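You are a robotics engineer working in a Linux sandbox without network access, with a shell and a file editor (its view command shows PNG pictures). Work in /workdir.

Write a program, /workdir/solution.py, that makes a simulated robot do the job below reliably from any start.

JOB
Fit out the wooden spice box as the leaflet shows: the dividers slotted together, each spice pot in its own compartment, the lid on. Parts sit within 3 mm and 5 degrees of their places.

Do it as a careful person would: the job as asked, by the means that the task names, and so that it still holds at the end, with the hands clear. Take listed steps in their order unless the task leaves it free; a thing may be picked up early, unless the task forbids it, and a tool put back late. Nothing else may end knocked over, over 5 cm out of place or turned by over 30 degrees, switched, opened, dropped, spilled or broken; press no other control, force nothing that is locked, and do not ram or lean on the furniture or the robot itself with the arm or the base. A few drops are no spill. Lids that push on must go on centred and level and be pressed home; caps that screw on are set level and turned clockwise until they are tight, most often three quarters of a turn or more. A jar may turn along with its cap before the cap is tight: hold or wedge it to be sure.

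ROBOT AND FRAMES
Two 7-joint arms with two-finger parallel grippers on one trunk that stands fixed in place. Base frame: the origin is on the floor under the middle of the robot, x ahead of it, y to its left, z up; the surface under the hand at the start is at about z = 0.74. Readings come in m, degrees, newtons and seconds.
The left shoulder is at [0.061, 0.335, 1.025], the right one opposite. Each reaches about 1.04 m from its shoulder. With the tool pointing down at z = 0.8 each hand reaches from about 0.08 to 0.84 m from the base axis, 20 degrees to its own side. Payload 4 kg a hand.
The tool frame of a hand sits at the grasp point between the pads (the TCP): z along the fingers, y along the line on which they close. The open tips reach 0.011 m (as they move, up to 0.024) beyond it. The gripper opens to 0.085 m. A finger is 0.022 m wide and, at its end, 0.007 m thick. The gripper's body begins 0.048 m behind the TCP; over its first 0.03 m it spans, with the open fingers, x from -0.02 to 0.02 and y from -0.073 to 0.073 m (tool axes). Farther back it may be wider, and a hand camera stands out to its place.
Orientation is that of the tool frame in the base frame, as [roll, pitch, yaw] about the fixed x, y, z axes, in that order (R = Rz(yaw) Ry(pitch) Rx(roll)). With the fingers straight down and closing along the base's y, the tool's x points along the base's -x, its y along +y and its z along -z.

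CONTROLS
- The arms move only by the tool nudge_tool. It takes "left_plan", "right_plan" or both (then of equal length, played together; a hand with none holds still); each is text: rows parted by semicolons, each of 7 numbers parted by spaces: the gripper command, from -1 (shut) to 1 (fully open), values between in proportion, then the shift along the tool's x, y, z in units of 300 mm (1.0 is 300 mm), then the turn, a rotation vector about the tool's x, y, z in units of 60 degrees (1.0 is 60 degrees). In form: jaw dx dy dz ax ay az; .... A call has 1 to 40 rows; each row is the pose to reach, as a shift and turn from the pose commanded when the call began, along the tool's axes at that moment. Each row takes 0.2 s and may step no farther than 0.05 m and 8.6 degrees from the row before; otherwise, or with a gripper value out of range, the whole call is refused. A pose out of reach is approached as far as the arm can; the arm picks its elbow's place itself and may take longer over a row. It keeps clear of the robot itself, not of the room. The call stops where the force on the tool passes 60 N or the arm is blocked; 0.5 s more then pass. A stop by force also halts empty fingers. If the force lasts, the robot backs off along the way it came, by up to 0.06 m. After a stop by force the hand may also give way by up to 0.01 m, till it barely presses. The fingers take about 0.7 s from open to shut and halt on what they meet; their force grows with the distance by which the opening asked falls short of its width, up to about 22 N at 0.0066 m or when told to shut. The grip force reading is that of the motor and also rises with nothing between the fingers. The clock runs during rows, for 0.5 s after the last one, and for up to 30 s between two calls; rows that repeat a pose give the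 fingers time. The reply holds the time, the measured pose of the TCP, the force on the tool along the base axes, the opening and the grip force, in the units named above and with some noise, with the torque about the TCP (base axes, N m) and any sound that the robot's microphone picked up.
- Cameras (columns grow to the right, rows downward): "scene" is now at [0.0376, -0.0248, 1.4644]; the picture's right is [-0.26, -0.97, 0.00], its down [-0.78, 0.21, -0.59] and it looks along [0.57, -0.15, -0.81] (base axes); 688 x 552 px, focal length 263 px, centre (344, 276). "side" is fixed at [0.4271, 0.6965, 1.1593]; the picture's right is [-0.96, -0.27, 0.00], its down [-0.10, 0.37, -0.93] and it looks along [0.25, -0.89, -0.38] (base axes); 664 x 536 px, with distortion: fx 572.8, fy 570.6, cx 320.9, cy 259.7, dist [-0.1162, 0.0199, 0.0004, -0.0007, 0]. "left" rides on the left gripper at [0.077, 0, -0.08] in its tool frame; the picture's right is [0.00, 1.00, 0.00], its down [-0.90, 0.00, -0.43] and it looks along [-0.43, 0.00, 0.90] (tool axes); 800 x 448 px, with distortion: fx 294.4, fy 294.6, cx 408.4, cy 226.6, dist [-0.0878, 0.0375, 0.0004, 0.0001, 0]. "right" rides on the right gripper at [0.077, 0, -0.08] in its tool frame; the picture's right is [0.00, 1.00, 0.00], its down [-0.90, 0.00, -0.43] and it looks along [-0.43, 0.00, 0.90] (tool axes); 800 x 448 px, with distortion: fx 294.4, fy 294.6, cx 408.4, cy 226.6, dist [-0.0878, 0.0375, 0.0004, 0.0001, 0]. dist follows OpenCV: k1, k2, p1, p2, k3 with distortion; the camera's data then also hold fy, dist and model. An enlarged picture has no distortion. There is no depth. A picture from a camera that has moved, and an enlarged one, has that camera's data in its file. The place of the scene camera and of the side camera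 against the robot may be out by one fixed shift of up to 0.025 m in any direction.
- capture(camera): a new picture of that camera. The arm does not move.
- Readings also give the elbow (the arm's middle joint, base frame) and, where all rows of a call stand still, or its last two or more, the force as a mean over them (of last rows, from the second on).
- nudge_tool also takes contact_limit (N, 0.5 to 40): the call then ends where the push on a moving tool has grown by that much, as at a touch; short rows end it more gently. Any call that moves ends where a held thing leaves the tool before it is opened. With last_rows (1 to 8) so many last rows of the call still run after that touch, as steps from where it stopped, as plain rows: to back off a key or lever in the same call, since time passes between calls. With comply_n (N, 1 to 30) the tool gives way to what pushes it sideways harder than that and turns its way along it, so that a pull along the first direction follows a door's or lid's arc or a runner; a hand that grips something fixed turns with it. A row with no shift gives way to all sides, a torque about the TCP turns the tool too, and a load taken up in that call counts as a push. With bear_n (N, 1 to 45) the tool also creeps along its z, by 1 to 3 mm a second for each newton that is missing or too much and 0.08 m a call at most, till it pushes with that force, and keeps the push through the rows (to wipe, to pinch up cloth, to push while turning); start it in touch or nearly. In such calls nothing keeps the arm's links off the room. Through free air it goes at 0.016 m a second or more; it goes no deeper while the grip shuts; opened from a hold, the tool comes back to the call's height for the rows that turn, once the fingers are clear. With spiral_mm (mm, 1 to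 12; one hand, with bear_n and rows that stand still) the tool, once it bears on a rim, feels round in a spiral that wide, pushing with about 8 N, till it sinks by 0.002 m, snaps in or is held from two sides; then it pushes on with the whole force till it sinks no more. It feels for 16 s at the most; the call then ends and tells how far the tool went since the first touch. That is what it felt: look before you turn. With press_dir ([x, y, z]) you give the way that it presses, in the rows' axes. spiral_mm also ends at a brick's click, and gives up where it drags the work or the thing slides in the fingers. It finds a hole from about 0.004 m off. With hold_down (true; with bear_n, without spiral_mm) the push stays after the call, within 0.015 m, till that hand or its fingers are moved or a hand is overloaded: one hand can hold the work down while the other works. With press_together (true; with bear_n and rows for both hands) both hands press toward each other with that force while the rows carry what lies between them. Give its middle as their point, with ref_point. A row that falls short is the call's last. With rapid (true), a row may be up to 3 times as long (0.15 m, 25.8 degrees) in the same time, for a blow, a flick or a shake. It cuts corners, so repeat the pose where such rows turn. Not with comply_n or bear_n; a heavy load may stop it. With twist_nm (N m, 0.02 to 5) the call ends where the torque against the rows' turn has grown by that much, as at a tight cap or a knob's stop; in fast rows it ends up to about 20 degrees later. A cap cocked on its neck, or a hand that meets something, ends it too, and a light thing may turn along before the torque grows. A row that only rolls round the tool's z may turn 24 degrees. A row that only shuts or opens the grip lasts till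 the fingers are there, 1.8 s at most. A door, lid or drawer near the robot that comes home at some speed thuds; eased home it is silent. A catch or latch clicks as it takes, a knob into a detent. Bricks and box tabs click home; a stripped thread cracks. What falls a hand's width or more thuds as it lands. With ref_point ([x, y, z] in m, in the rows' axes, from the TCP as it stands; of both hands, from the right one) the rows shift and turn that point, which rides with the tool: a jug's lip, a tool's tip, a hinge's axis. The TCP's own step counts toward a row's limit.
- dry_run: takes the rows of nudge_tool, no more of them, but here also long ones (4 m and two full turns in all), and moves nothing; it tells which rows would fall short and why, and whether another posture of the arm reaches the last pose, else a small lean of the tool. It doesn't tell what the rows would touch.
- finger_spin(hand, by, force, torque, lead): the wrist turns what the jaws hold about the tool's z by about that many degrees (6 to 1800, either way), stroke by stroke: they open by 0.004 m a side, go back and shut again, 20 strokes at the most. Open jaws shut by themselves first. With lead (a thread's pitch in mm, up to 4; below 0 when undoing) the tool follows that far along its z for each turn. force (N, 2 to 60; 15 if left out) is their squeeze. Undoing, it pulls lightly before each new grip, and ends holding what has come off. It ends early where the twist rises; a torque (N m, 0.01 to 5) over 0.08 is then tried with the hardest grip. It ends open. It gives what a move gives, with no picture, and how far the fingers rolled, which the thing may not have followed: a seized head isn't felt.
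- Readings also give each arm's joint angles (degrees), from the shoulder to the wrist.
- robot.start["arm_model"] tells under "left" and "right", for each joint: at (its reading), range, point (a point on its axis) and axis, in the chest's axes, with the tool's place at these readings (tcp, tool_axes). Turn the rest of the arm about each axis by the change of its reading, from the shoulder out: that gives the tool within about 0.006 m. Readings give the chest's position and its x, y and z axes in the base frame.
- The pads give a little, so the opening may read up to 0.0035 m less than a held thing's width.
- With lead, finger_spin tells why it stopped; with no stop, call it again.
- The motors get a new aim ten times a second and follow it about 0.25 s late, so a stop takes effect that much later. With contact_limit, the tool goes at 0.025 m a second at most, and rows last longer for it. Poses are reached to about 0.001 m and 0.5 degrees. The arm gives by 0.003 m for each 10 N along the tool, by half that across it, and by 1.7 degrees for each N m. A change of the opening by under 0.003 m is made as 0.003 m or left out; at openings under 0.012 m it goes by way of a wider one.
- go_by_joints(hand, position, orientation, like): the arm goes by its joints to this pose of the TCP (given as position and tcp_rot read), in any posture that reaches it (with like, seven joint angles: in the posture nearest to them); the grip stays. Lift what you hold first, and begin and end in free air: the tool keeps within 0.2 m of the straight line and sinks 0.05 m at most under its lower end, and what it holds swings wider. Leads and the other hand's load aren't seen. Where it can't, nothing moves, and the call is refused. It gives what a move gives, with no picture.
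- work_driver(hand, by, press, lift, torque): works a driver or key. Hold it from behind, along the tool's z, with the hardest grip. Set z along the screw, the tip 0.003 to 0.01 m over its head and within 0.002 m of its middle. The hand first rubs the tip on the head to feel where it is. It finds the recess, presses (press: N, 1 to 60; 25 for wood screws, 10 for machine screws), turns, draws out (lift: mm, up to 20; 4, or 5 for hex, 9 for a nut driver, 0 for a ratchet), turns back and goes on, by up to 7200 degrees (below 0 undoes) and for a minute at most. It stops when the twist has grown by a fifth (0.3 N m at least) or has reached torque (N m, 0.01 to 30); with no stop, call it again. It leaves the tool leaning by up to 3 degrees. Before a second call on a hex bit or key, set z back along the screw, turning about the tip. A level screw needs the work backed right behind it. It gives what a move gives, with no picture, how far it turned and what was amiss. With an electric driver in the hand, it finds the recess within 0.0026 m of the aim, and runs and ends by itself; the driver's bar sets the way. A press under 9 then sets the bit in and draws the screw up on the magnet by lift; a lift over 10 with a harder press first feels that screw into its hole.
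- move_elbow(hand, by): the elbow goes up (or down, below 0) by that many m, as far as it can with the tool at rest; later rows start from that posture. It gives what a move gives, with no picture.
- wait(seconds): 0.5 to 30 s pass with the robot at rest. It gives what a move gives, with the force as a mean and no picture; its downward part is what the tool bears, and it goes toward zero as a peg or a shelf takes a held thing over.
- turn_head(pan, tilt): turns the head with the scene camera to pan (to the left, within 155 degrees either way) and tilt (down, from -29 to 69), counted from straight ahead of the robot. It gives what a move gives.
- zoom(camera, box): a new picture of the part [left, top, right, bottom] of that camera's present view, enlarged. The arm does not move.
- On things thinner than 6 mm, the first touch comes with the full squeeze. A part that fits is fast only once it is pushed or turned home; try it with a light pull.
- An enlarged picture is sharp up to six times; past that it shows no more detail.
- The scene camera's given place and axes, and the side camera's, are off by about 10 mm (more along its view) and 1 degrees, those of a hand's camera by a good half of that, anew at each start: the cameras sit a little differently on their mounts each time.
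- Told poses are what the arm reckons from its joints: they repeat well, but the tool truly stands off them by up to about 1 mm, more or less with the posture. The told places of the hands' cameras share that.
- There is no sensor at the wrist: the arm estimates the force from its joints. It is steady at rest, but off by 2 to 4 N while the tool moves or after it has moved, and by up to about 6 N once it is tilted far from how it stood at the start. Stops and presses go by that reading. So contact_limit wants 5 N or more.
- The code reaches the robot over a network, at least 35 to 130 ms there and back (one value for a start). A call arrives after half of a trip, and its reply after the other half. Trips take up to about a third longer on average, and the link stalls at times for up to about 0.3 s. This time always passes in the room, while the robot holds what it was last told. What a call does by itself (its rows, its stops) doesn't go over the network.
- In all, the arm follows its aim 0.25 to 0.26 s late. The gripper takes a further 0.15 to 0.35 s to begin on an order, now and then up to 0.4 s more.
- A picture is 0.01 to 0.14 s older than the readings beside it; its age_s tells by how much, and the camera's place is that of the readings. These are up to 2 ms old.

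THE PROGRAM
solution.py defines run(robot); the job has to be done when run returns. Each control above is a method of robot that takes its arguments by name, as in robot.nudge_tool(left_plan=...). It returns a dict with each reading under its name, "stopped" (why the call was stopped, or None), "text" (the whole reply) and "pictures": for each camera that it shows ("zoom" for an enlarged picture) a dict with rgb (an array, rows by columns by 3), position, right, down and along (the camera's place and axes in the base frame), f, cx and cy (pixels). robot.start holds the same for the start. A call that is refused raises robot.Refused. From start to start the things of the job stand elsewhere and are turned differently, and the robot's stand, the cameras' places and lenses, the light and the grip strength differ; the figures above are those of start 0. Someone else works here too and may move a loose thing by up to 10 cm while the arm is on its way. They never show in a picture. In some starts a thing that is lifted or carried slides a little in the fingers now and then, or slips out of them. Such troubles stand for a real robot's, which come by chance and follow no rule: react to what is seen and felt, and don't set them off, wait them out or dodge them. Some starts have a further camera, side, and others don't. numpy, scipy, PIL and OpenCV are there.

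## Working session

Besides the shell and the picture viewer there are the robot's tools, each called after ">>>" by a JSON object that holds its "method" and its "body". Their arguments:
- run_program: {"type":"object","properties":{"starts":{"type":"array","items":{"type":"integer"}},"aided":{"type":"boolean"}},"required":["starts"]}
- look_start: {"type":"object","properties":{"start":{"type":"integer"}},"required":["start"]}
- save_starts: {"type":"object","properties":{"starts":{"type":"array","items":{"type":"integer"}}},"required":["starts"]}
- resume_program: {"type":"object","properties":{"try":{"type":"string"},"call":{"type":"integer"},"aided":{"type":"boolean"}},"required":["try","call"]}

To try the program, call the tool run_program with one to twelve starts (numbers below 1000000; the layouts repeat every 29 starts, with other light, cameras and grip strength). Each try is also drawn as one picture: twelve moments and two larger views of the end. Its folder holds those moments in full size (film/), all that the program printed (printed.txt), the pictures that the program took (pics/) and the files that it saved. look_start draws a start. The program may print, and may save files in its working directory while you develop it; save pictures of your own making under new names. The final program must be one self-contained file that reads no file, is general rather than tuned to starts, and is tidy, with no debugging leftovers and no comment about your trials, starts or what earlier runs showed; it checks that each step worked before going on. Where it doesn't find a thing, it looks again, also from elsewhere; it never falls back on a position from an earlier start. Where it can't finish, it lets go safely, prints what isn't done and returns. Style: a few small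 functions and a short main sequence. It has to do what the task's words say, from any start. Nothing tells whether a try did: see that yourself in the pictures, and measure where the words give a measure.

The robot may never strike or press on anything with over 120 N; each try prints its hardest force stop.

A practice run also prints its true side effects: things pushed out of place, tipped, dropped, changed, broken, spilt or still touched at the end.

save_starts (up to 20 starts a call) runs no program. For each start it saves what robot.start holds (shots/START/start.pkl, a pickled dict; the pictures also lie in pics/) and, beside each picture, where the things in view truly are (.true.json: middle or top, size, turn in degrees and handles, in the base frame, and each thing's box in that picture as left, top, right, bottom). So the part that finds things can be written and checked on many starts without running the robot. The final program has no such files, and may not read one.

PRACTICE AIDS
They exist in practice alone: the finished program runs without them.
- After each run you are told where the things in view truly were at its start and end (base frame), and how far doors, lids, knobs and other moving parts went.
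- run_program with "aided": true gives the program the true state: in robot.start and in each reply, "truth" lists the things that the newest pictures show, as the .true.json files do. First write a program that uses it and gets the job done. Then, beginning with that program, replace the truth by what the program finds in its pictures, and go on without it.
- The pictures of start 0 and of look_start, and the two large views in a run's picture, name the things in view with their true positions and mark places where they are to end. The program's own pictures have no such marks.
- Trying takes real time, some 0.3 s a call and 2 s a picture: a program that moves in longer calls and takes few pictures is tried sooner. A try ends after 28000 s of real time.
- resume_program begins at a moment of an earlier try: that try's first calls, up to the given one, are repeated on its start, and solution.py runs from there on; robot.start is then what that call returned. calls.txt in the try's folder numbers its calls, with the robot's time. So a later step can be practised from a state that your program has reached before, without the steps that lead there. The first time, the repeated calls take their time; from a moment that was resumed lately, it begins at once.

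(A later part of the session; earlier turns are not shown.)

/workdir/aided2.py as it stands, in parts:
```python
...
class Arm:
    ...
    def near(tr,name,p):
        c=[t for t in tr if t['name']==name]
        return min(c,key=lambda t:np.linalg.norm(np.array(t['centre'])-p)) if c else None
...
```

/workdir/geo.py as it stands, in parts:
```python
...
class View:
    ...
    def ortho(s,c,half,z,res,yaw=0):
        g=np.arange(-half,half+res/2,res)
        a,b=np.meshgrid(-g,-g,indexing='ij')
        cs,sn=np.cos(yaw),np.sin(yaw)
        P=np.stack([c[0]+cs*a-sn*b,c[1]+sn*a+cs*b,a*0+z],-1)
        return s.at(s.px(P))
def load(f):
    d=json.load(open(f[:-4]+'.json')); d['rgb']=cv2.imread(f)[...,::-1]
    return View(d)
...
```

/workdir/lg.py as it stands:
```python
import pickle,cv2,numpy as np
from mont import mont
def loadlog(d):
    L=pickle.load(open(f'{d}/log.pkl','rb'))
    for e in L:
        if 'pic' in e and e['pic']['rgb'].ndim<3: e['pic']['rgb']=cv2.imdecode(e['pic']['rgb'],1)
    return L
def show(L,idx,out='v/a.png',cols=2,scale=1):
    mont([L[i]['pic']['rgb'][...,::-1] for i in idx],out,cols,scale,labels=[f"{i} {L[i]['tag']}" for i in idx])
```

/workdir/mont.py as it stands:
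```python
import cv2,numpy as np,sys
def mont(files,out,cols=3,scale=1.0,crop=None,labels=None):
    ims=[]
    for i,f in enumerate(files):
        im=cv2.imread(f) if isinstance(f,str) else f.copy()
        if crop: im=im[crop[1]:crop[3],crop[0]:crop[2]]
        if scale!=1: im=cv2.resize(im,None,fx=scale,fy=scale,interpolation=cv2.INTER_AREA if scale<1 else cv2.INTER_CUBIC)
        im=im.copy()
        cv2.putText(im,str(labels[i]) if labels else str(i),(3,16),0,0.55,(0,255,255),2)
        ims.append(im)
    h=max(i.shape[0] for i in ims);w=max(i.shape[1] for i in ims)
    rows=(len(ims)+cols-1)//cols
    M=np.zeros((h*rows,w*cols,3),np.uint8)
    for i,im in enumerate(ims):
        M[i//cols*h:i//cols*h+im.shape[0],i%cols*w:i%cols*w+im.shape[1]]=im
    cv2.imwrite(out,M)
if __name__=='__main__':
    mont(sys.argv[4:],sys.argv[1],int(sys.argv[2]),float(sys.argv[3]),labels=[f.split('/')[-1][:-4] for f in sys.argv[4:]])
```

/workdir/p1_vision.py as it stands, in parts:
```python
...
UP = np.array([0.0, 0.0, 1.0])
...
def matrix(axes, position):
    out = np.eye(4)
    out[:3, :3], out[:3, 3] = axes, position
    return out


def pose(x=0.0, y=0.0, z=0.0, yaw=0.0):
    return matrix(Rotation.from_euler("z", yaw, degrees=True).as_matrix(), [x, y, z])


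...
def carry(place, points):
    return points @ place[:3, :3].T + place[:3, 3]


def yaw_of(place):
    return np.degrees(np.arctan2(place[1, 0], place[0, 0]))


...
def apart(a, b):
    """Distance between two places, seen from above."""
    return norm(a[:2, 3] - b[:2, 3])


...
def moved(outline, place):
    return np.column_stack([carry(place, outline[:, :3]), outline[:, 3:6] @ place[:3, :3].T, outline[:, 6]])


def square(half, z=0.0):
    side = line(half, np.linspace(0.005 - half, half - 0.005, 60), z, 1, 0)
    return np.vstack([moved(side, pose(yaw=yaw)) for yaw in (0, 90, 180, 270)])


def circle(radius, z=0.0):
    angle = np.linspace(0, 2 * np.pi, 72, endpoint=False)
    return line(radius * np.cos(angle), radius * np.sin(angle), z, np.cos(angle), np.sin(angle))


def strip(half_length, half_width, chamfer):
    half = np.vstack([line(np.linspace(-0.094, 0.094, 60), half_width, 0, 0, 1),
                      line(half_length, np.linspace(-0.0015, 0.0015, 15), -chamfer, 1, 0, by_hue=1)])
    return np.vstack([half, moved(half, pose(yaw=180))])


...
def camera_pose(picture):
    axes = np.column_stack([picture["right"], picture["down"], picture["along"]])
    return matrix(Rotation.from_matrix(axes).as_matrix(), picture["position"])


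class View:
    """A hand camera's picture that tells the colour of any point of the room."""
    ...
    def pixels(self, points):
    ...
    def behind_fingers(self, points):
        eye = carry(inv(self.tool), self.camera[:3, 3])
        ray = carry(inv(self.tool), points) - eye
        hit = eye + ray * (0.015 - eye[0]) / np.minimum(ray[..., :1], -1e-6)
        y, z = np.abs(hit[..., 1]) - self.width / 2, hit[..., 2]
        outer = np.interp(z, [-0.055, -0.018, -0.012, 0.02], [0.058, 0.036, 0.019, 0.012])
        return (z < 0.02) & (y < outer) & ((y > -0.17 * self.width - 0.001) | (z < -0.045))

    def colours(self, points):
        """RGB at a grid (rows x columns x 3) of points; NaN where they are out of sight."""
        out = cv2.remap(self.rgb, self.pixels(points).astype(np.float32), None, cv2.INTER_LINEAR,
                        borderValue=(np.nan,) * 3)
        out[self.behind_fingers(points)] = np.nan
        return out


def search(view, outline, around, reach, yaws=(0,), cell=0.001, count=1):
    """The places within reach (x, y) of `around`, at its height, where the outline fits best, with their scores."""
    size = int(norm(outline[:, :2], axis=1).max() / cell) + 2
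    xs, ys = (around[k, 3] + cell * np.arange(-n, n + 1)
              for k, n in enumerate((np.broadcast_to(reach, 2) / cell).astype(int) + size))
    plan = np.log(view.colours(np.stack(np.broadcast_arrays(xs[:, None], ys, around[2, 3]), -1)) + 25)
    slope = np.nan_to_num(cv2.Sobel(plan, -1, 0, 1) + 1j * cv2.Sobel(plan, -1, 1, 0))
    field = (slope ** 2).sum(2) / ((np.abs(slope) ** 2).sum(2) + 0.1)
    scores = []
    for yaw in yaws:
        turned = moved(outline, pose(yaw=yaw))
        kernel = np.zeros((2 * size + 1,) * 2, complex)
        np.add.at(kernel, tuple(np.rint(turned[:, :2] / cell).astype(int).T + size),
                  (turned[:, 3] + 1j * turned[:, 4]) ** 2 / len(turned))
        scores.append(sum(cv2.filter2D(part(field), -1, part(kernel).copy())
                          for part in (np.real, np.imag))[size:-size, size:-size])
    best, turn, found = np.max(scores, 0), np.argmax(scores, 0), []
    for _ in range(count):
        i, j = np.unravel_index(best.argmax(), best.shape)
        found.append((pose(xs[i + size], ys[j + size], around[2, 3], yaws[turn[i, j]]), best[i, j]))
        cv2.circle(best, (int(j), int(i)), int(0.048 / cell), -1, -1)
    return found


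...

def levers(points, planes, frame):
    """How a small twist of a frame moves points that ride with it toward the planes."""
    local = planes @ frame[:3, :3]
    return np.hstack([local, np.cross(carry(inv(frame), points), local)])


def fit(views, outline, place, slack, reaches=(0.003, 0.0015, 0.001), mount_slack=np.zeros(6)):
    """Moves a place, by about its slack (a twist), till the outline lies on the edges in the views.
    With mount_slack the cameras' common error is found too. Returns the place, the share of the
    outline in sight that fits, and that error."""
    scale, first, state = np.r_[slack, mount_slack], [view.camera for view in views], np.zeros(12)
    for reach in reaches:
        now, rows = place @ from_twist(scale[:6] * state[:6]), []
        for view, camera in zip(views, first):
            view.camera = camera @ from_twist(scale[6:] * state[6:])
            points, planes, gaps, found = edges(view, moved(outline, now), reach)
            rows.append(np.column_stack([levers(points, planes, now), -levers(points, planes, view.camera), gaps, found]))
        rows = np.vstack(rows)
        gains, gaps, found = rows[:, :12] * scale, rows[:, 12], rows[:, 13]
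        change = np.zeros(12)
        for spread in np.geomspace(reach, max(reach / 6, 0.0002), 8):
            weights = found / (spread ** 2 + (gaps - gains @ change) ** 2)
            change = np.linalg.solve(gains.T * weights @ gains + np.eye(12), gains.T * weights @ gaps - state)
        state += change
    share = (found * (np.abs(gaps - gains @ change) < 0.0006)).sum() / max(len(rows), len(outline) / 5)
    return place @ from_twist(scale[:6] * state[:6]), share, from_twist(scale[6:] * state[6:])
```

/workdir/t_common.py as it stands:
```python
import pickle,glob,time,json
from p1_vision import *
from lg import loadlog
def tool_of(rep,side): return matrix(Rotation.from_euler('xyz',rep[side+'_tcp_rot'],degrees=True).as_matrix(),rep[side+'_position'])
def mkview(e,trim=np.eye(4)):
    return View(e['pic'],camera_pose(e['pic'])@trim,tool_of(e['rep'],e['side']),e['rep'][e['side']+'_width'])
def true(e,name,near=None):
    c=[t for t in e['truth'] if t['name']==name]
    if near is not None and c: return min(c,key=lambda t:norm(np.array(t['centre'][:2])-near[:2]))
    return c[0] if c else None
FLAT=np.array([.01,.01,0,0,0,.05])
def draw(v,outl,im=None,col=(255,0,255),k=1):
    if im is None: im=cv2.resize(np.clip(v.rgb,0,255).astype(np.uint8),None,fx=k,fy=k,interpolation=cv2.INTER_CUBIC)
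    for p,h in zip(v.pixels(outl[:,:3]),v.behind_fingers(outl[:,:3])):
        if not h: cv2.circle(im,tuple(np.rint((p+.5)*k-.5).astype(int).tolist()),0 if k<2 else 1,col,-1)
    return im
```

View /workdir/v/a.png

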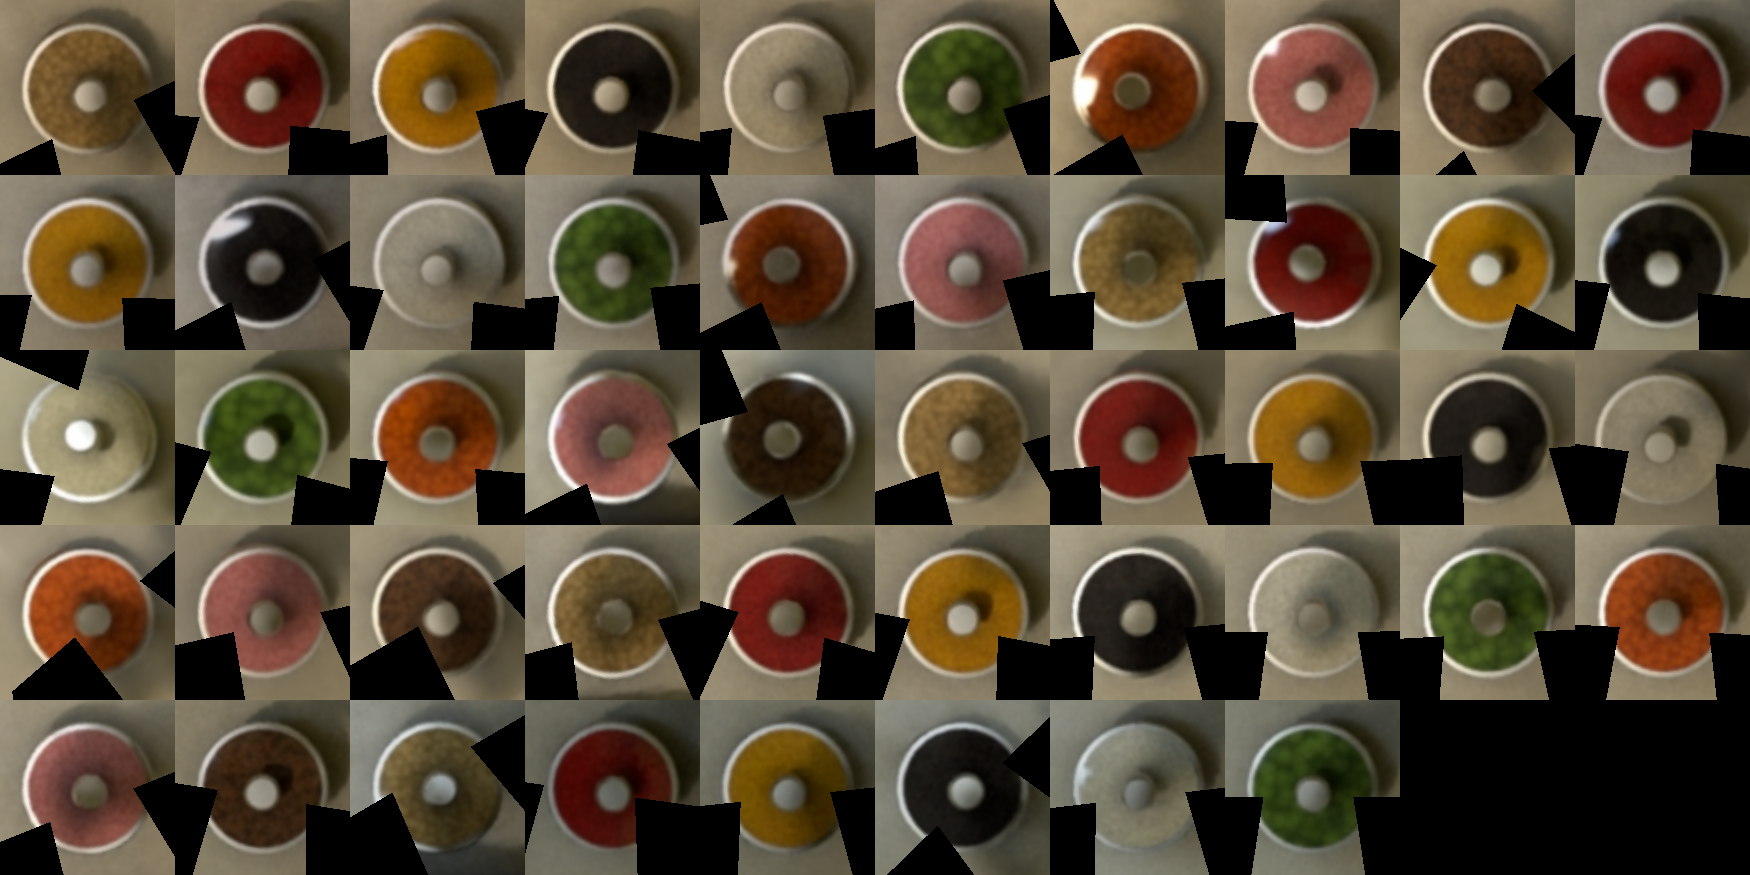

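```bash
cd /workdir && cat > t_pot1.py <<'E'
from t_common import *
np.set_printoptions(suppress=True,linewidth=200)
TR=pickle.load(open('trims.pkl','rb'))
rows=[];prof=[];r=np.arange(.018,.032,.00025);a=np.linspace(0,2*np.pi,60,endpoint=False);COL={}
def disc(v,P,rs):
    g=np.stack([np.outer(rs,np.cos(a)),np.outer(rs,np.sin(a)),np.zeros((len(rs),60))],-1);return v.colours(carry(P,g))
for d in sorted(glob.glob('runs/007*')):
    L=loadlog(d)
    for e in [e for e in L if e['tag'] in('cal','pot_over','pot_grip','survey') and e['side']=='right']:
        v=mkview(e,TR[d,'right'])
        g=np.arange(-.3,.3,.01);W=v.colours(np.stack(np.broadcast_arrays(.6+g[:,None],-.2+g,.74),-1)).reshape(-1,3);W=W[np.isfinite(W[:,0])]
        for t in e['truth']:
            if t['name'].endswith('pot') and abs(t['centre'][2]-.765)<.002 and t['tilt']==0:
                G=pose(*t['centre'][:2],.776);off=(G-v.camera)[:2,3]/(v.camera[2,3]-.776)
                if norm(off)>1: continue
                (P,s),=search(v,np.vstack([circle(.0255),circle(.0235)]),G,.008,cell=.0005)
                if s<.5: continue
                Q,sh,_=fit([v],circle(.0235),P,FLAT*[1,1,0,0,0,0],(.001,.001))
                if e['tag'] in('cal','pot_over'): rows.append([*off,*(P-G)[:2,3]*1000,*(Q-G)[:2,3]*1000])
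                if norm(off)<.3 and e['tag'] in('pot_over','pot_grip'): prof.append(np.nanmean(norm(np.gradient(disc(v,Q,r),axis=0),axis=2),1))
                if e['tag']!='pot_grip':
                    c=disc(v,Q,np.array([.011,.014,.017,.02])).reshape(-1,3);w=disc(v,Q,np.array([.035,.045,.055,.065,.075])).reshape(-1,3)
                    COL.setdefault(t['name'],[]).append((d,e['tag'],c,w,W))
rows=np.array(rows)
for j in(2,4):
    k=(rows[:,:2]*rows[:,j:j+2]).sum()/(rows[:,:2]**2).sum();print(len(rows),'dz',k,np.std(rows[:,j:j+2]-k*rows[:,:2],0))
print(dict(zip((r*1000).round(2).tolist(),np.nanmean(prof,0).round(1).tolist())))
pickle.dump(COL,open('col.pkl','wb'))
E
python3 t_pot1.py 2>&1 | grep -v -i warn
```

```text
198 dz 0.8284667911453918 [1.24161205 1.12687159]
198 dz 0.6356316212283099 [1.1259552 1.0472908]
{18.0: 1.0, 18.25: 1.0, 18.5: 1.0, 18.75: 1.0, 19.0: 1.0, 19.25: 1.0, 19.5: 1.0, 19.75: 1.0, 20.0: 1.0, 20.25: 1.0, 20.5: 1.100000023841858, 20.75: 1.100000023841858, 21.0: 1.2000000476837158, 21.25: 1.2999999523162842, 21.5: 1.5, 21.75: 1.7999999523162842, 22.0: 2.5999999046325684, 22.25: 4.199999809265137, 22.5: 7.0, 22.75: 10.899999618530273, 23.0: 15.300000190734863, 23.25: 19.399999618530273, 23.5: 22.200000762939453, 23.75: 22.799999237060547, 24.0: 20.5, 24.25: 15.699999809265137, 24.5: 9.800000190734863, 24.75: 4.5, 25.0: 4.400000095367432, 25.25: 9.300000190734863, 25.5: 14.199999809265137, 25.75: 17.5, 26.0: 18.299999237060547, 26.25: 16.600000381469727, 26.5: 13.300000190734863, 26.75: 9.5, 27.0: 6.099999904632568, 27.25: 3.799999952316284, 27.5: 2.5999999046325684, 27.75: 2.0, 28.0: 1.7000000476837158, 28.25: 1.5, 28.5: 1.399999976158142, 28.75: 1.2999999523162842, 29.0: 1.2999999523162842, 29.25: 1.2999999523162842, 29.5: 1.399999976158142, 29.75: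 1.399999976158142, 30.0: 1.5, 30.25: 1.5, 30.5: 1.5, 30.75: 1.5, 31.0: 1.5, 31.25: 1.5, 31.5: 1.5, 31.75: 1.5, 32.0: 1.399999976158142}
```

```bash
cd /workdir && cat > t_col.py <<'E'
import pickle,numpy as np
np.set_printoptions(suppress=True,linewidth=200,precision=2)
COL=pickle.load(open('col.pkl','rb'))
def feat(c,w):
    c=c[np.isfinite(c[:,0])];w=w[np.isfinite(w[:,0])]
    c=c[np.argsort(c.min(1))];c=c[len(c)//10:len(c)//2].mean(0)
    w=w[np.argsort(w.min(1))];w=w[len(w)*6//10:len(w)*9//10].mean(0)
    return c/w
def f2(x):
    l=np.log(x+0.1);return np.stack([l[...,0]-l[...,1],l[...,1]-l[...,2],0.6*l.mean(-1)],-1)
for mode in(3,4):
    X={n:np.array([feat(r[2],r[mode]) for r in v]) for n,v in COL.items()}
    M={n:np.median(x,0) for n,x in X.items()}
    for n,x in X.items():
        D=np.array([np.linalg.norm(f2(x)-f2(m),axis=1) for m in M.values()]);i=list(M).index(n)
        o=np.delete(D,i,0).min(0)
        print('%-14s'%n,len(x),M[n],f2(M[n]),f2(x).std(0),'own max %.2f'%D[i].max(),'margin min %.2f'%(o-D[i]).min())
E
python3 t_col.py
```

```text
turmeric pot   21 [0.97 0.72 0.07] [ 0.26  1.6  -0.38] [0.02 0.22 0.11] own max 0.58 margin min -0.12
chilli pot     19 [0.62 0.24 0.14] [ 0.75  0.36 -0.57] [0.18 0.11 0.14] own max 0.66 margin min -0.11
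cardamom pot   38 [0.43 0.56 0.26] [-0.21  0.6  -0.41] [0.03 0.09 0.09] own max 0.35 margin min -0.01
salt pot       25 [1.01 1.02 1.02] [-0.01  0.    0.07] [0.01 0.04 0.09] own max 0.35 margin min -0.06
cumin pot      33 [0.46 0.34 0.24] [ 0.24  0.27 -0.49] [0.03 0.11 0.12] own max 0.50 margin min -0.01
mace pot       26 [0.82 0.4  0.14] [ 0.6   0.76 -0.44] [0.06 0.16 0.14] own max 0.46 margin min 0.11
coriander pot  26 [0.79 0.67 0.44] [ 0.15  0.36 -0.2 ] [0.01 0.04 0.11] own max 0.31 margin min -0.13
rock salt pot  41 [1.   0.66 0.71] [ 0.36 -0.06 -0.08] [0.03 0.02 0.09] own max 0.33 margin min -0.01
mustard pot    25 [0.25 0.23 0.21] [ 0.06  0.09 -0.66] [0.02 0.07 0.17] own max 0.43 margin min -0.02
turmeric pot   21 [0.96 0.71 0.06] [ 0.28  1.59 -0.39] [0.02 0.24 0.11] own max 0.57 margin min -0.12
chilli pot     19 [0.6  0.21 0.13] [ 0.82  0.3  -0.6 ] [0.19 0.1  0.14] own max 0.56 margin min -0.03
cardamom pot   38 [0.42 0.54 0.25] [-0.22  0.61 -0.43] [0.03 0.09 0.11] own max 0.40 margin min -0.04
salt pot       25 [0.95 0.96 0.96] [-0.01  0.01  0.03] [0.01 0.04 0.1 ] own max 0.36 margin min -0.10
cumin pot      33 [0.46 0.34 0.23] [ 0.25  0.28 -0.5 ] [0.03 0.1  0.14] own max 0.48 margin min 0.05
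mace pot       26 [0.82 0.4  0.13] [ 0.61  0.77 -0.45] [0.06 0.15 0.15] own max 0.44 margin min 0.20
coriander pot  26 [0.81 0.69 0.46] [ 0.14  0.34 -0.18] [0.01 0.04 0.11] own max 0.29 margin min -0.11
rock salt pot  41 [1.02 0.68 0.73] [ 0.36 -0.07 -0.06] [0.03 0.03 0.1 ] own max 0.33 margin min -0.00
mustard pot    25 [0.24 0.22 0.19] [ 0.05  0.1  -0.69] [0.02 0.07 0.17] own max 0.36 margin min 0.09
```

```bash
cd /workdir && df -h . | tail -1; du -sh runs; ls runs/007_start15/pics | head -20 | tr '\n' ' '; python3 - <<'E'
import json,numpy as np
for s in range(29):
    T={t['name']:t for t in json.load(open(f'shots/{s}/pics/000_scene.true.json'))['things']}
    B=T['spice box'];a=np.radians(B['yaw']);R=np.array([[np.cos(a),np.sin(a)],[-np.sin(a),np.cos(a)]])
    P=np.array([t['centre'][:2] for n,t in T.items() if n.endswith('pot')])
    g=np.linalg.norm(np.maximum(np.abs((P-B['centre'][:2])@R.T)-.108,0),axis=1)
    D=np.linalg.norm(P[:,None]-P,axis=2)+np.eye(len(P))
    print(s,len(P),'%.3f %.3f'%(g.min(),D.min()),end=' | ')
from geo import *
from mont import mont
ims=[]
for s in range(0,29):
    v=load(f'shots/{s}/pics/000_scene.png')
    T={t['name']:t for t in json.load(open(f'shots/{s}/pics/000_scene.true.json'))['things']}
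    im=v.ortho([0.72,0.22],0.36,0.74,0.0035)
    im=np.clip(im*1.2,0,255).astype(np.uint8)[...,::-1].copy()
    q=lambda p:(int((.22+.36-p[1])/.0035),int((.72+.36-p[0])/.0035))
    for n in('glazed lid','spice box'):
      if n in T:
        t=T[n];cv2.polylines(im,[np.array([q(np.array(t['centre'][:2])+.153*np.array([np.cos(np.radians(t['yaw']+45+90*k)),np.sin(np.radians(t['yaw']+45+90*k))])) for k in range(4)])],True,(255,0,255),1)
    ims.append(im)
mont(ims,'v/a.png',8,1)
E
```

```text
/dev/vda        252G  2.5G   79G   3% /
876M	runs
000_left.json 000_left.png 000_right.json 000_right.png 000_scene.json 000_scene.png 000_side.json 000_side.png 004_right.json 004_right.png 009_zoom.json 009_zoom.png 011_left.json 011_left.png 015_left.json 015_left.png 018_left.json 018_left.png 022_left.json 022_left.png 0 9 0.057 0.089 | 1 9 0.067 0.092 | 2 9 0.045 0.105 | 3 9 0.049 0.108 | 4 9 0.081 0.084 | 5 9 0.048 0.084 | 6 9 0.043 0.083 | 7 9 0.059 0.085 | 8 9 0.053 0.086 | 9 9 0.059 0.086 | 10 9 0.090 0.097 | 11 9 0.079 0.092 | 12 9 0.098 0.090 | 13 9 0.063 0.108 | 14 9 0.073 0.089 | 15 9 0.058 0.100 | 16 9 0.051 0.110 | 17 9 0.065 0.083 | 18 9 0.068 0.097 | 19 9 0.065 0.086 | 20 9 0.043 0.086 | 21 9 0.061 0.087 | 22 9 0.061 0.086 | 23 9 0.055 0.079 | 24 9 0.075 0.095 | 25 9 0.046 0.084 | 26 9 0.079 0.085 | 27 9 0.052 0.089 | 28 9 0.078 0.088 | 
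```

View /workdir/v/a.png

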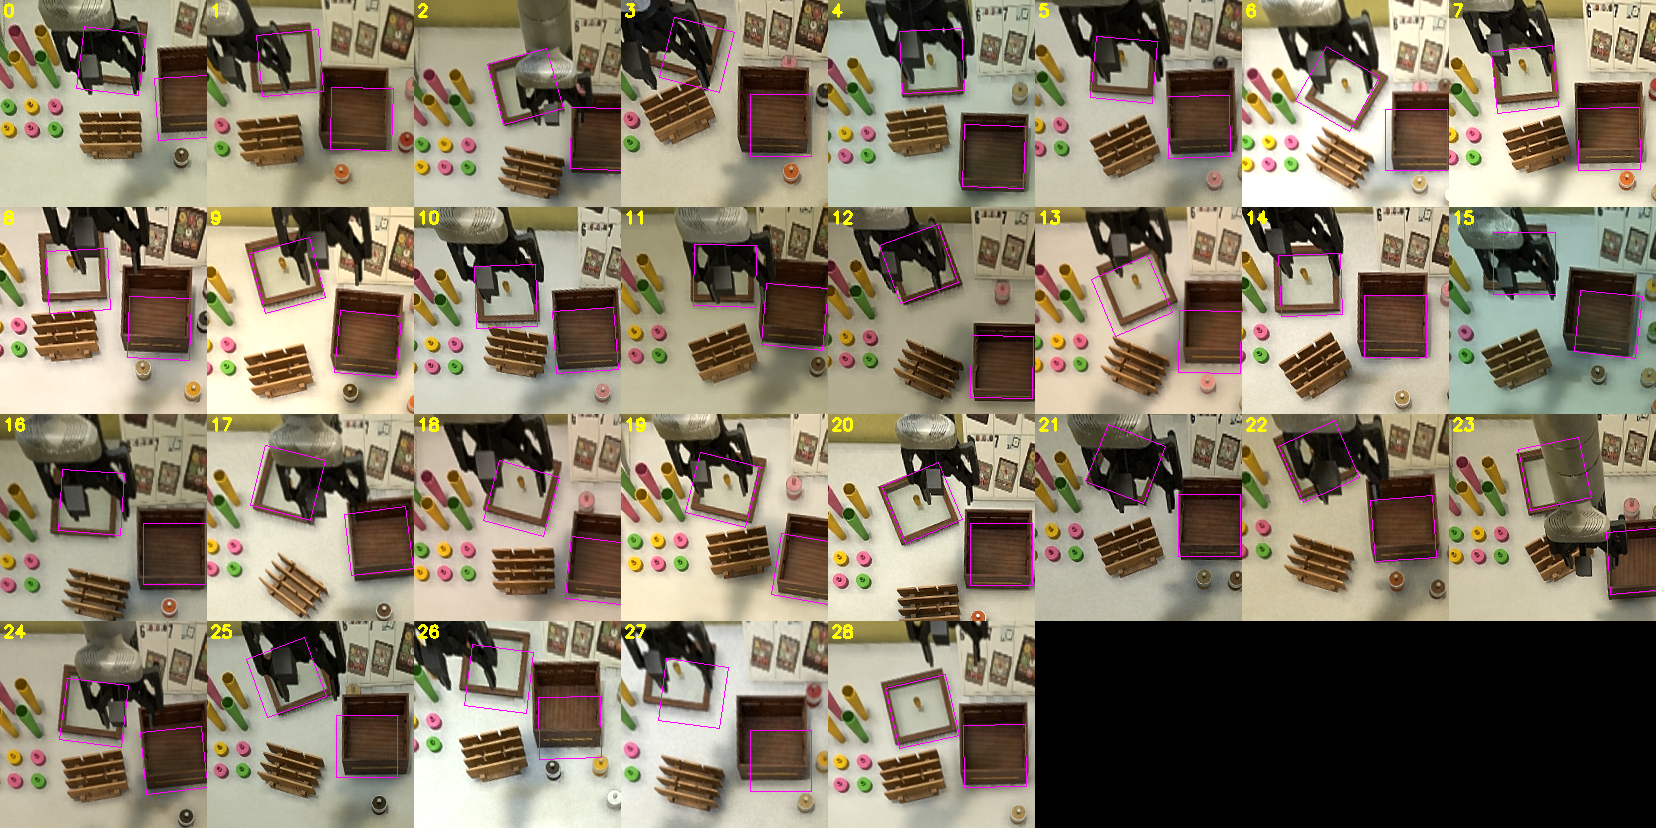

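```bash
cd /workdir && python3 - <<'E'
s=open('p1_vision.py').read()
a=s.index('def search(');b=s.index('def levers(')
s=s[:a]+'''def search(view, shape, around, reach, yaws, cell, count=1):
    """The places within reach of `around`, at its height, where a shape's outline fits best, with their scores."""
    size = int(norm(shape.outline[:, :2], axis=1).max() / cell) + 2
    span = cell * np.arange(-int(reach / cell) - size, int(reach / cell) + size + 1)
    xs, ys = around[0, 3] + span, around[1, 3] + span
    plan = view.colours(np.stack(np.broadcast_arrays(xs[:, None], ys, around[2, 3]), -1))
    plan = np.log(plan + 25 if shape.tint is None else np.maximum(plan @ shape.tint, 0) + 25)
    slope = np.nan_to_num(cv2.Sobel(plan, -1, 0, 1) + 1j * cv2.Sobel(plan, -1, 1, 0))
    if shape.tint is None:
        power, field = 2, (slope ** 2).sum(2) / ((np.abs(slope) ** 2).sum(2) + 0.1)
    else:
        power, field = 1, shape.outward * slope / np.sqrt(np.abs(slope) ** 2 + 0.3)
    scores = []
    for yaw in yaws:
        turned = moved(shape.outline, pose(yaw=yaw))
        kernel = np.zeros((2 * size + 1,) * 2, complex)
        np.add.at(kernel, tuple(np.rint(turned[:, :2] / cell).astype(int).T + size),
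                  (turned[:, 3] + 1j * turned[:, 4]) ** power / len(turned))
        scores.append(sum(cv2.filter2D(part(field), -1, part(kernel).copy())
                          for part in (np.real, np.imag))[size:-size, size:-size])
    best, turn, found = np.max(scores, 0), np.argmax(scores, 0), []
    for _ in range(count):
        i, j = np.unravel_index(best.argmax(), best.shape)
        found.append((pose(xs[i + size], ys[j + size], around[2, 3], yaws[turn[i, j]]), best[i, j]))
        cv2.circle(best, (int(j), int(i)), int(0.048 / cell), -1, -1)
    return found


def edges(view, outline, reach):
    """For the outline's points in sight: the normal of the sight plane through the edge seen near each,
    how far that plane lies from the point, and a weight that is zero where there is no edge."""
    points, normals = outline[:, :3], outline[:, 3:6]
    eye = view.camera[:3, 3]
    step = 0.5 * np.median((points - eye) @ view.camera[:3, 2]) / view.focal[0]
    n = max(int(reach / step), 3) + 4
    profile = view.colours(points[:, None] + step * np.arange(-n, n + 1)[:, None] * normals[:, None])
    seen = np.isfinite(profile).all((1, 2))
    points, normals, by_hue, profile = points[seen], normals[seen], outline[seen, 6], profile[seen]
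    slope = gaussian_filter1d(profile, 1.2, axis=1, order=1)
    inside = profile[:, :1] / (norm(profile[:, :1], axis=2, keepdims=True) + 1)
    slope -= 0.75 * by_hue[:, None, None] * (slope * inside).sum(2, keepdims=True) * inside
    strength = norm(slope, axis=2)
    k = strength[:, 3:-3].argmax(1) + 3
    before, peak, after = (strength[np.arange(len(k)), k + d] for d in (-1, 0, 1))
    offset = step * (k - n + np.clip(0.5 * (before - after) / np.minimum(before - 2 * peak + after, -1e-6), -1, 1))
    planes = np.cross(points + offset[:, None] * normals - eye, np.cross(UP, normals))
    planes /= norm(planes, axis=1, keepdims=True)
    found = (peak > 1.2) & (peak >= np.maximum(before, after))
    return points, planes, offset * (planes * normals).sum(1), found * (0.0003 / step) ** 2


'''+s[b:]
s=s.replace('''            points, planes, gaps, found = edges(view, moved(outline, now), reach)
            rows.append(np.column_stack([levers(points, planes, now), -levers(points, planes, view.camera), gaps, found]))''','''            points, planes, gaps, trust = edges(view, moved(outline, now), reach)
            rows.append(np.column_stack([levers(points, planes, now), -levers(points, planes, view.camera),
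                                         gaps, trust]))''').replace('gains, gaps, found = rows','gains, gaps, trust = rows').replace('weights = found /','weights = trust /').replace('share = (found * (np.abs','share = ((trust > 0) & (np.abs')
open('p1_vision.py','w').write(s)
E
cat > p2_things.py <<'E'


# ---------------------------------------------------------------- the things of the job

# tint: the mix of R, G, B in which the edges show (None: any change of colour); outward: +1 if it rises outward.
Shape = namedtuple("Shape", "outline tint outward period")
DARK_WOOD, LIGHT_WOOD = np.float32([0, 0.4, 0.6]), np.float32([1, 0, -1])
BOX = Shape(square(0.108), DARK_WOOD, 1, 90)
LID_RIM = Shape(square(0.108), DARK_WOOD, 1, 90)
LID_FRAME = Shape(np.vstack([square(0.108), square(0.090) * [1, 1, 1, -1, -1, 1, 1]]), DARK_WOOD, 1, 90)
STRIP = Shape(strip(0.0995, 0.003, 0.0037), LIGHT_WOOD, -1, 180)
RINGS = Shape(np.vstack([circle(0.0237), circle(0.0259)]), None, 0, 5)
RACK_PITCH = 0.034
RACK = Shape(np.vstack([moved(STRIP.outline, pose(y=RACK_PITCH * (k - 1.5))) for k in range(4)]), LIGHT_WOOD, -1, 180)

# A part's origin is the middle of its outline. rest: its height as laid out; hang: how far the part reaches below it;
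# grip: the height of the fingers' lowest corner over it; grip_period: the hand may take it every so many degrees.
Part = namedtuple("Part", "shape rest hang grip grip_period opening width")
TABLE, RIM, PITCH = 0.740, 0.808, 0.066
DIVIDER = Part(STRIP, 0.789, 0.038, -0.023, 180, 0.022, 0.006)
POT = Part(RINGS, 0.7767, 0.0367, 0.0015, 5, 0.032, 0.013)
LID = Part(LID_RIM, 0.7547, 0.0147, 0.002, 5, 0.042, 0.022)

# Places in the box, from the middle of its rim, in the leaflet's order. Pots go with the colour of their spice.
LOWER_PLACES = [pose(x, 0, -0.021, -90) for x in (PITCH / 2, -PITCH / 2)]
UPPER_PLACES = [pose(0, y, -0.021, 0) for y in (-PITCH / 2, PITCH / 2)]
SPICES = {"turmeric": (0.96, 0.71, 0.06), "chilli": (0.60, 0.20, 0.12), "coriander": (0.81, 0.69, 0.45),
          "cardamom": (0.42, 0.54, 0.24), "salt": (0.97, 0.98, 0.98), "mustard": (0.24, 0.22, 0.19),
          "cumin": (0.46, 0.34, 0.23), "rock salt": (1.00, 0.67, 0.72), "mace": (0.82, 0.40, 0.13)}
POT_PLACES = {name: pose(PITCH * (1 - k // 3), PITCH * (1 - k % 3), -0.0223) for k, name in enumerate(SPICES)}
LID_PLACE = pose(z=0.0087)

FLAT = np.array([0.005, 0.005, 0, 0, 0, 0.03])
LEVEL = np.array([0.005, 0.005, 0.003, 0, 0, 0.03])
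FREE = np.array([0.005, 0.005, 0.003, 0.03, 0.03, 0.03])


class Trouble(Exception):
    """A step did not work."""


def measure(views, shape, guess, reach=0.012, slack=FLAT):
    """The place of a thing that stands level near a guessed place, or None if the views don't show it there."""
    round_ = shape is RINGS
    yaws = yaw_of(guess) + (np.zeros(1) if round_ else np.arange(-5, 5.1, 1.0))
    (place, score), = search(views[0], shape, guess, reach, yaws, 0.0005 if round_ else 0.001)
    place, share, _ = fit(views, shape.outline, place, slack * [1, 1, 1, 1, 1, not round_],
                          (0.001, 0.001) if round_ else (0.003, 0.0015, 0.001))
    return place if score > 0.25 and share > 0.6 else None


def slot_mark(view, place):
    """How plainly a divider's top edge is broken where its slots lie."""
    along = np.arange(-0.012, 0.0121, 0.001)
    points = np.stack(np.broadcast_arrays(np.array([[-PITCH / 2], [PITCH / 2]]) + along, 0, 0), -1)
    tone = np.log(view.colours(carry(place, points)) + 10)
    ramp = np.linspace(tone[:, :3].mean(1), tone[:, -3:].mean(1), len(along), axis=1)
    return np.nan_to_num(norm(tone - ramp, axis=2).mean(1)).max()


def spice_misfits(view, place):
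    """How unlike each spice the top of a pot looks, taken against the white of the table."""
    def mean_of(points, low, high):
        colours = view.colours(points).reshape(-1, 3)
        colours = colours[np.isfinite(colours[:, 0])]
        return colours[np.argsort(colours.min(1))][int(low * len(colours)):int(high * len(colours)) + 1].mean(0)

    def tone(colour):
        r, g, b = np.log(np.asarray(colour) + 0.1).T
        return np.stack([r - g, 0.7 * (g - b), 0.2 * (r + g + b)], -1)

    top = mean_of(carry(place, np.stack([circle(r)[:, :3] for r in (0.011, 0.014, 0.017, 0.02)])), 0.1, 0.5)
    white = mean_of(carry(place, np.stack([circle(r)[:, :3] for r in np.arange(0.04, 0.2, 0.02)])), 0.6, 0.9)
    return norm(tone(top / white) - tone(list(SPICES.values())), axis=1)
E
cat > t_common.py <<'E'
import pickle,glob,time,json
exec(open('p1_vision.py').read()+open('p2_things.py').read())
from lg import loadlog
np.set_printoptions(suppress=True,linewidth=200)
def tool_of(rep,side): return matrix(Rotation.from_euler('xyz',rep[side+'_tcp_rot'],degrees=True).as_matrix(),rep[side+'_position'])
def mkview(e,trim=np.eye(4)):
    return View(e['pic'],camera_pose(e['pic'])@trim,tool_of(e['rep'],e['side']),e['rep'][e['side']+'_width'])
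def true(e,name,near=None):
    c=[t for t in e['truth'] if t['name']==name]
    if near is not None and c: return min(c,key=lambda t:norm(np.array(t['centre'][:2])-near[:2]))
    return c[0] if c else None
def draw(v,outl,im=None,col=(255,0,255),k=1):
    if im is None: im=cv2.resize(np.clip(v.rgb,0,255).astype(np.uint8),None,fx=k,fy=k,interpolation=cv2.INTER_CUBIC)
    for p,h in zip(v.pixels(outl[:,:3]),v.behind_fingers(outl[:,:3])):
        if not h and np.abs(p).max()<5000: cv2.circle(im,tuple(np.rint((p+.5)*k-.5).astype(int).tolist()),0 if k<2 else 1,col,-1)
    return im
E
cat > t_glob.py <<'E'
from t_common import *
TR=pickle.load(open('trims.pkl','rb'))
for d in sorted(glob.glob('runs/007*')):
    L=loadlog(d);out=d[-7:]
    E=[e for e in L if e['tag']=='survey'];e=E[1]
    for name,O,z,cell,yaws,T in(('spice box',BOX,.808,.005,np.arange(-45,45,3),np.eye(4)),('glazed lid',LID_FRAME,.7547,.003,np.arange(-45,45,2),TR[d,'left']),('divider rest',RACK,.789,.002,np.arange(-180,0,2),TR[d,'left'])):
        t0=time.time();F=search(mkview(e,T),O,pose(.62,.1,z),.35,yaws,cell,6);t=true(e,name);G=pose(*t['centre'])
        out+=' | %s e%.0f %.2f/%.2f'%(name[:5],apart(F[0][0],G)*1000,F[0][1],max([s for p,s in F if apart(p,G)>.06]+[0]))
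    e=[e for e in L if e['tag']=='div_over'][0];v=mkview(e,TR[d,'left']);t=true(e,'divider rest');G=pose(*t['centre'][:2],.789,t['yaw'])
    (P,s),=search(v,RACK,G,.05,t['yaw']+np.arange(-6,6.1),.001)
    out+=' | %.1f %.2f '%(apart(P,G)*1000,s)+str(np.round([slot_mark(v,P@pose(y=RACK_PITCH*(k-1.5))) for k in range(4)],2))
    print(out)
E
python3 t_glob.py
```

```text
start15 | spice e2 0.77/0.48 | glaze e1 0.63/0.54 | divid e4 0.32/0.28 | 2.0 0.59 [0.01 0.32 0.01 0.4 ]
start17 | spice e15 0.74/0.48 | glaze e3 0.70/0.53 | divid e0 0.41/0.30 | 1.0 0.62 [0.01 0.3  0.03 0.3 ]
_start2 | spice e9 0.60/0.49 | glaze e3 0.70/0.44 | divid e2 0.75/0.39 | 1.0 0.60 [0.02 0.31 0.02 0.42]
start22 | spice e6 0.78/0.47 | glaze e2 0.56/0.49 | divid e3 0.55/0.42 | 1.0 0.60 [0.01 0.31 0.02 0.34]
start23 | spice e407 0.55/0.55 | glaze e4 0.70/0.36 | divid e1 0.84/0.45 | 2.2 0.60 [0.01 0.31 0.   0.41]
start25 | spice e7 0.70/0.46 | glaze e2 0.65/0.58 | divid e1 0.46/0.30 | 1.4 0.61 [0.02 0.29 0.01 0.33]
_start4 | spice e7 0.71/0.52 | glaze e3 0.77/0.40 | divid e1 0.79/0.41 | 1.0 0.61 [0.03 0.33 0.03 0.54]
_start9 | spice e7 0.74/0.50 | glaze e3 0.83/0.53 | divid e5 0.33/0.30 | 0.0 0.60 [0.02 0.31 0.01 0.44]
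```

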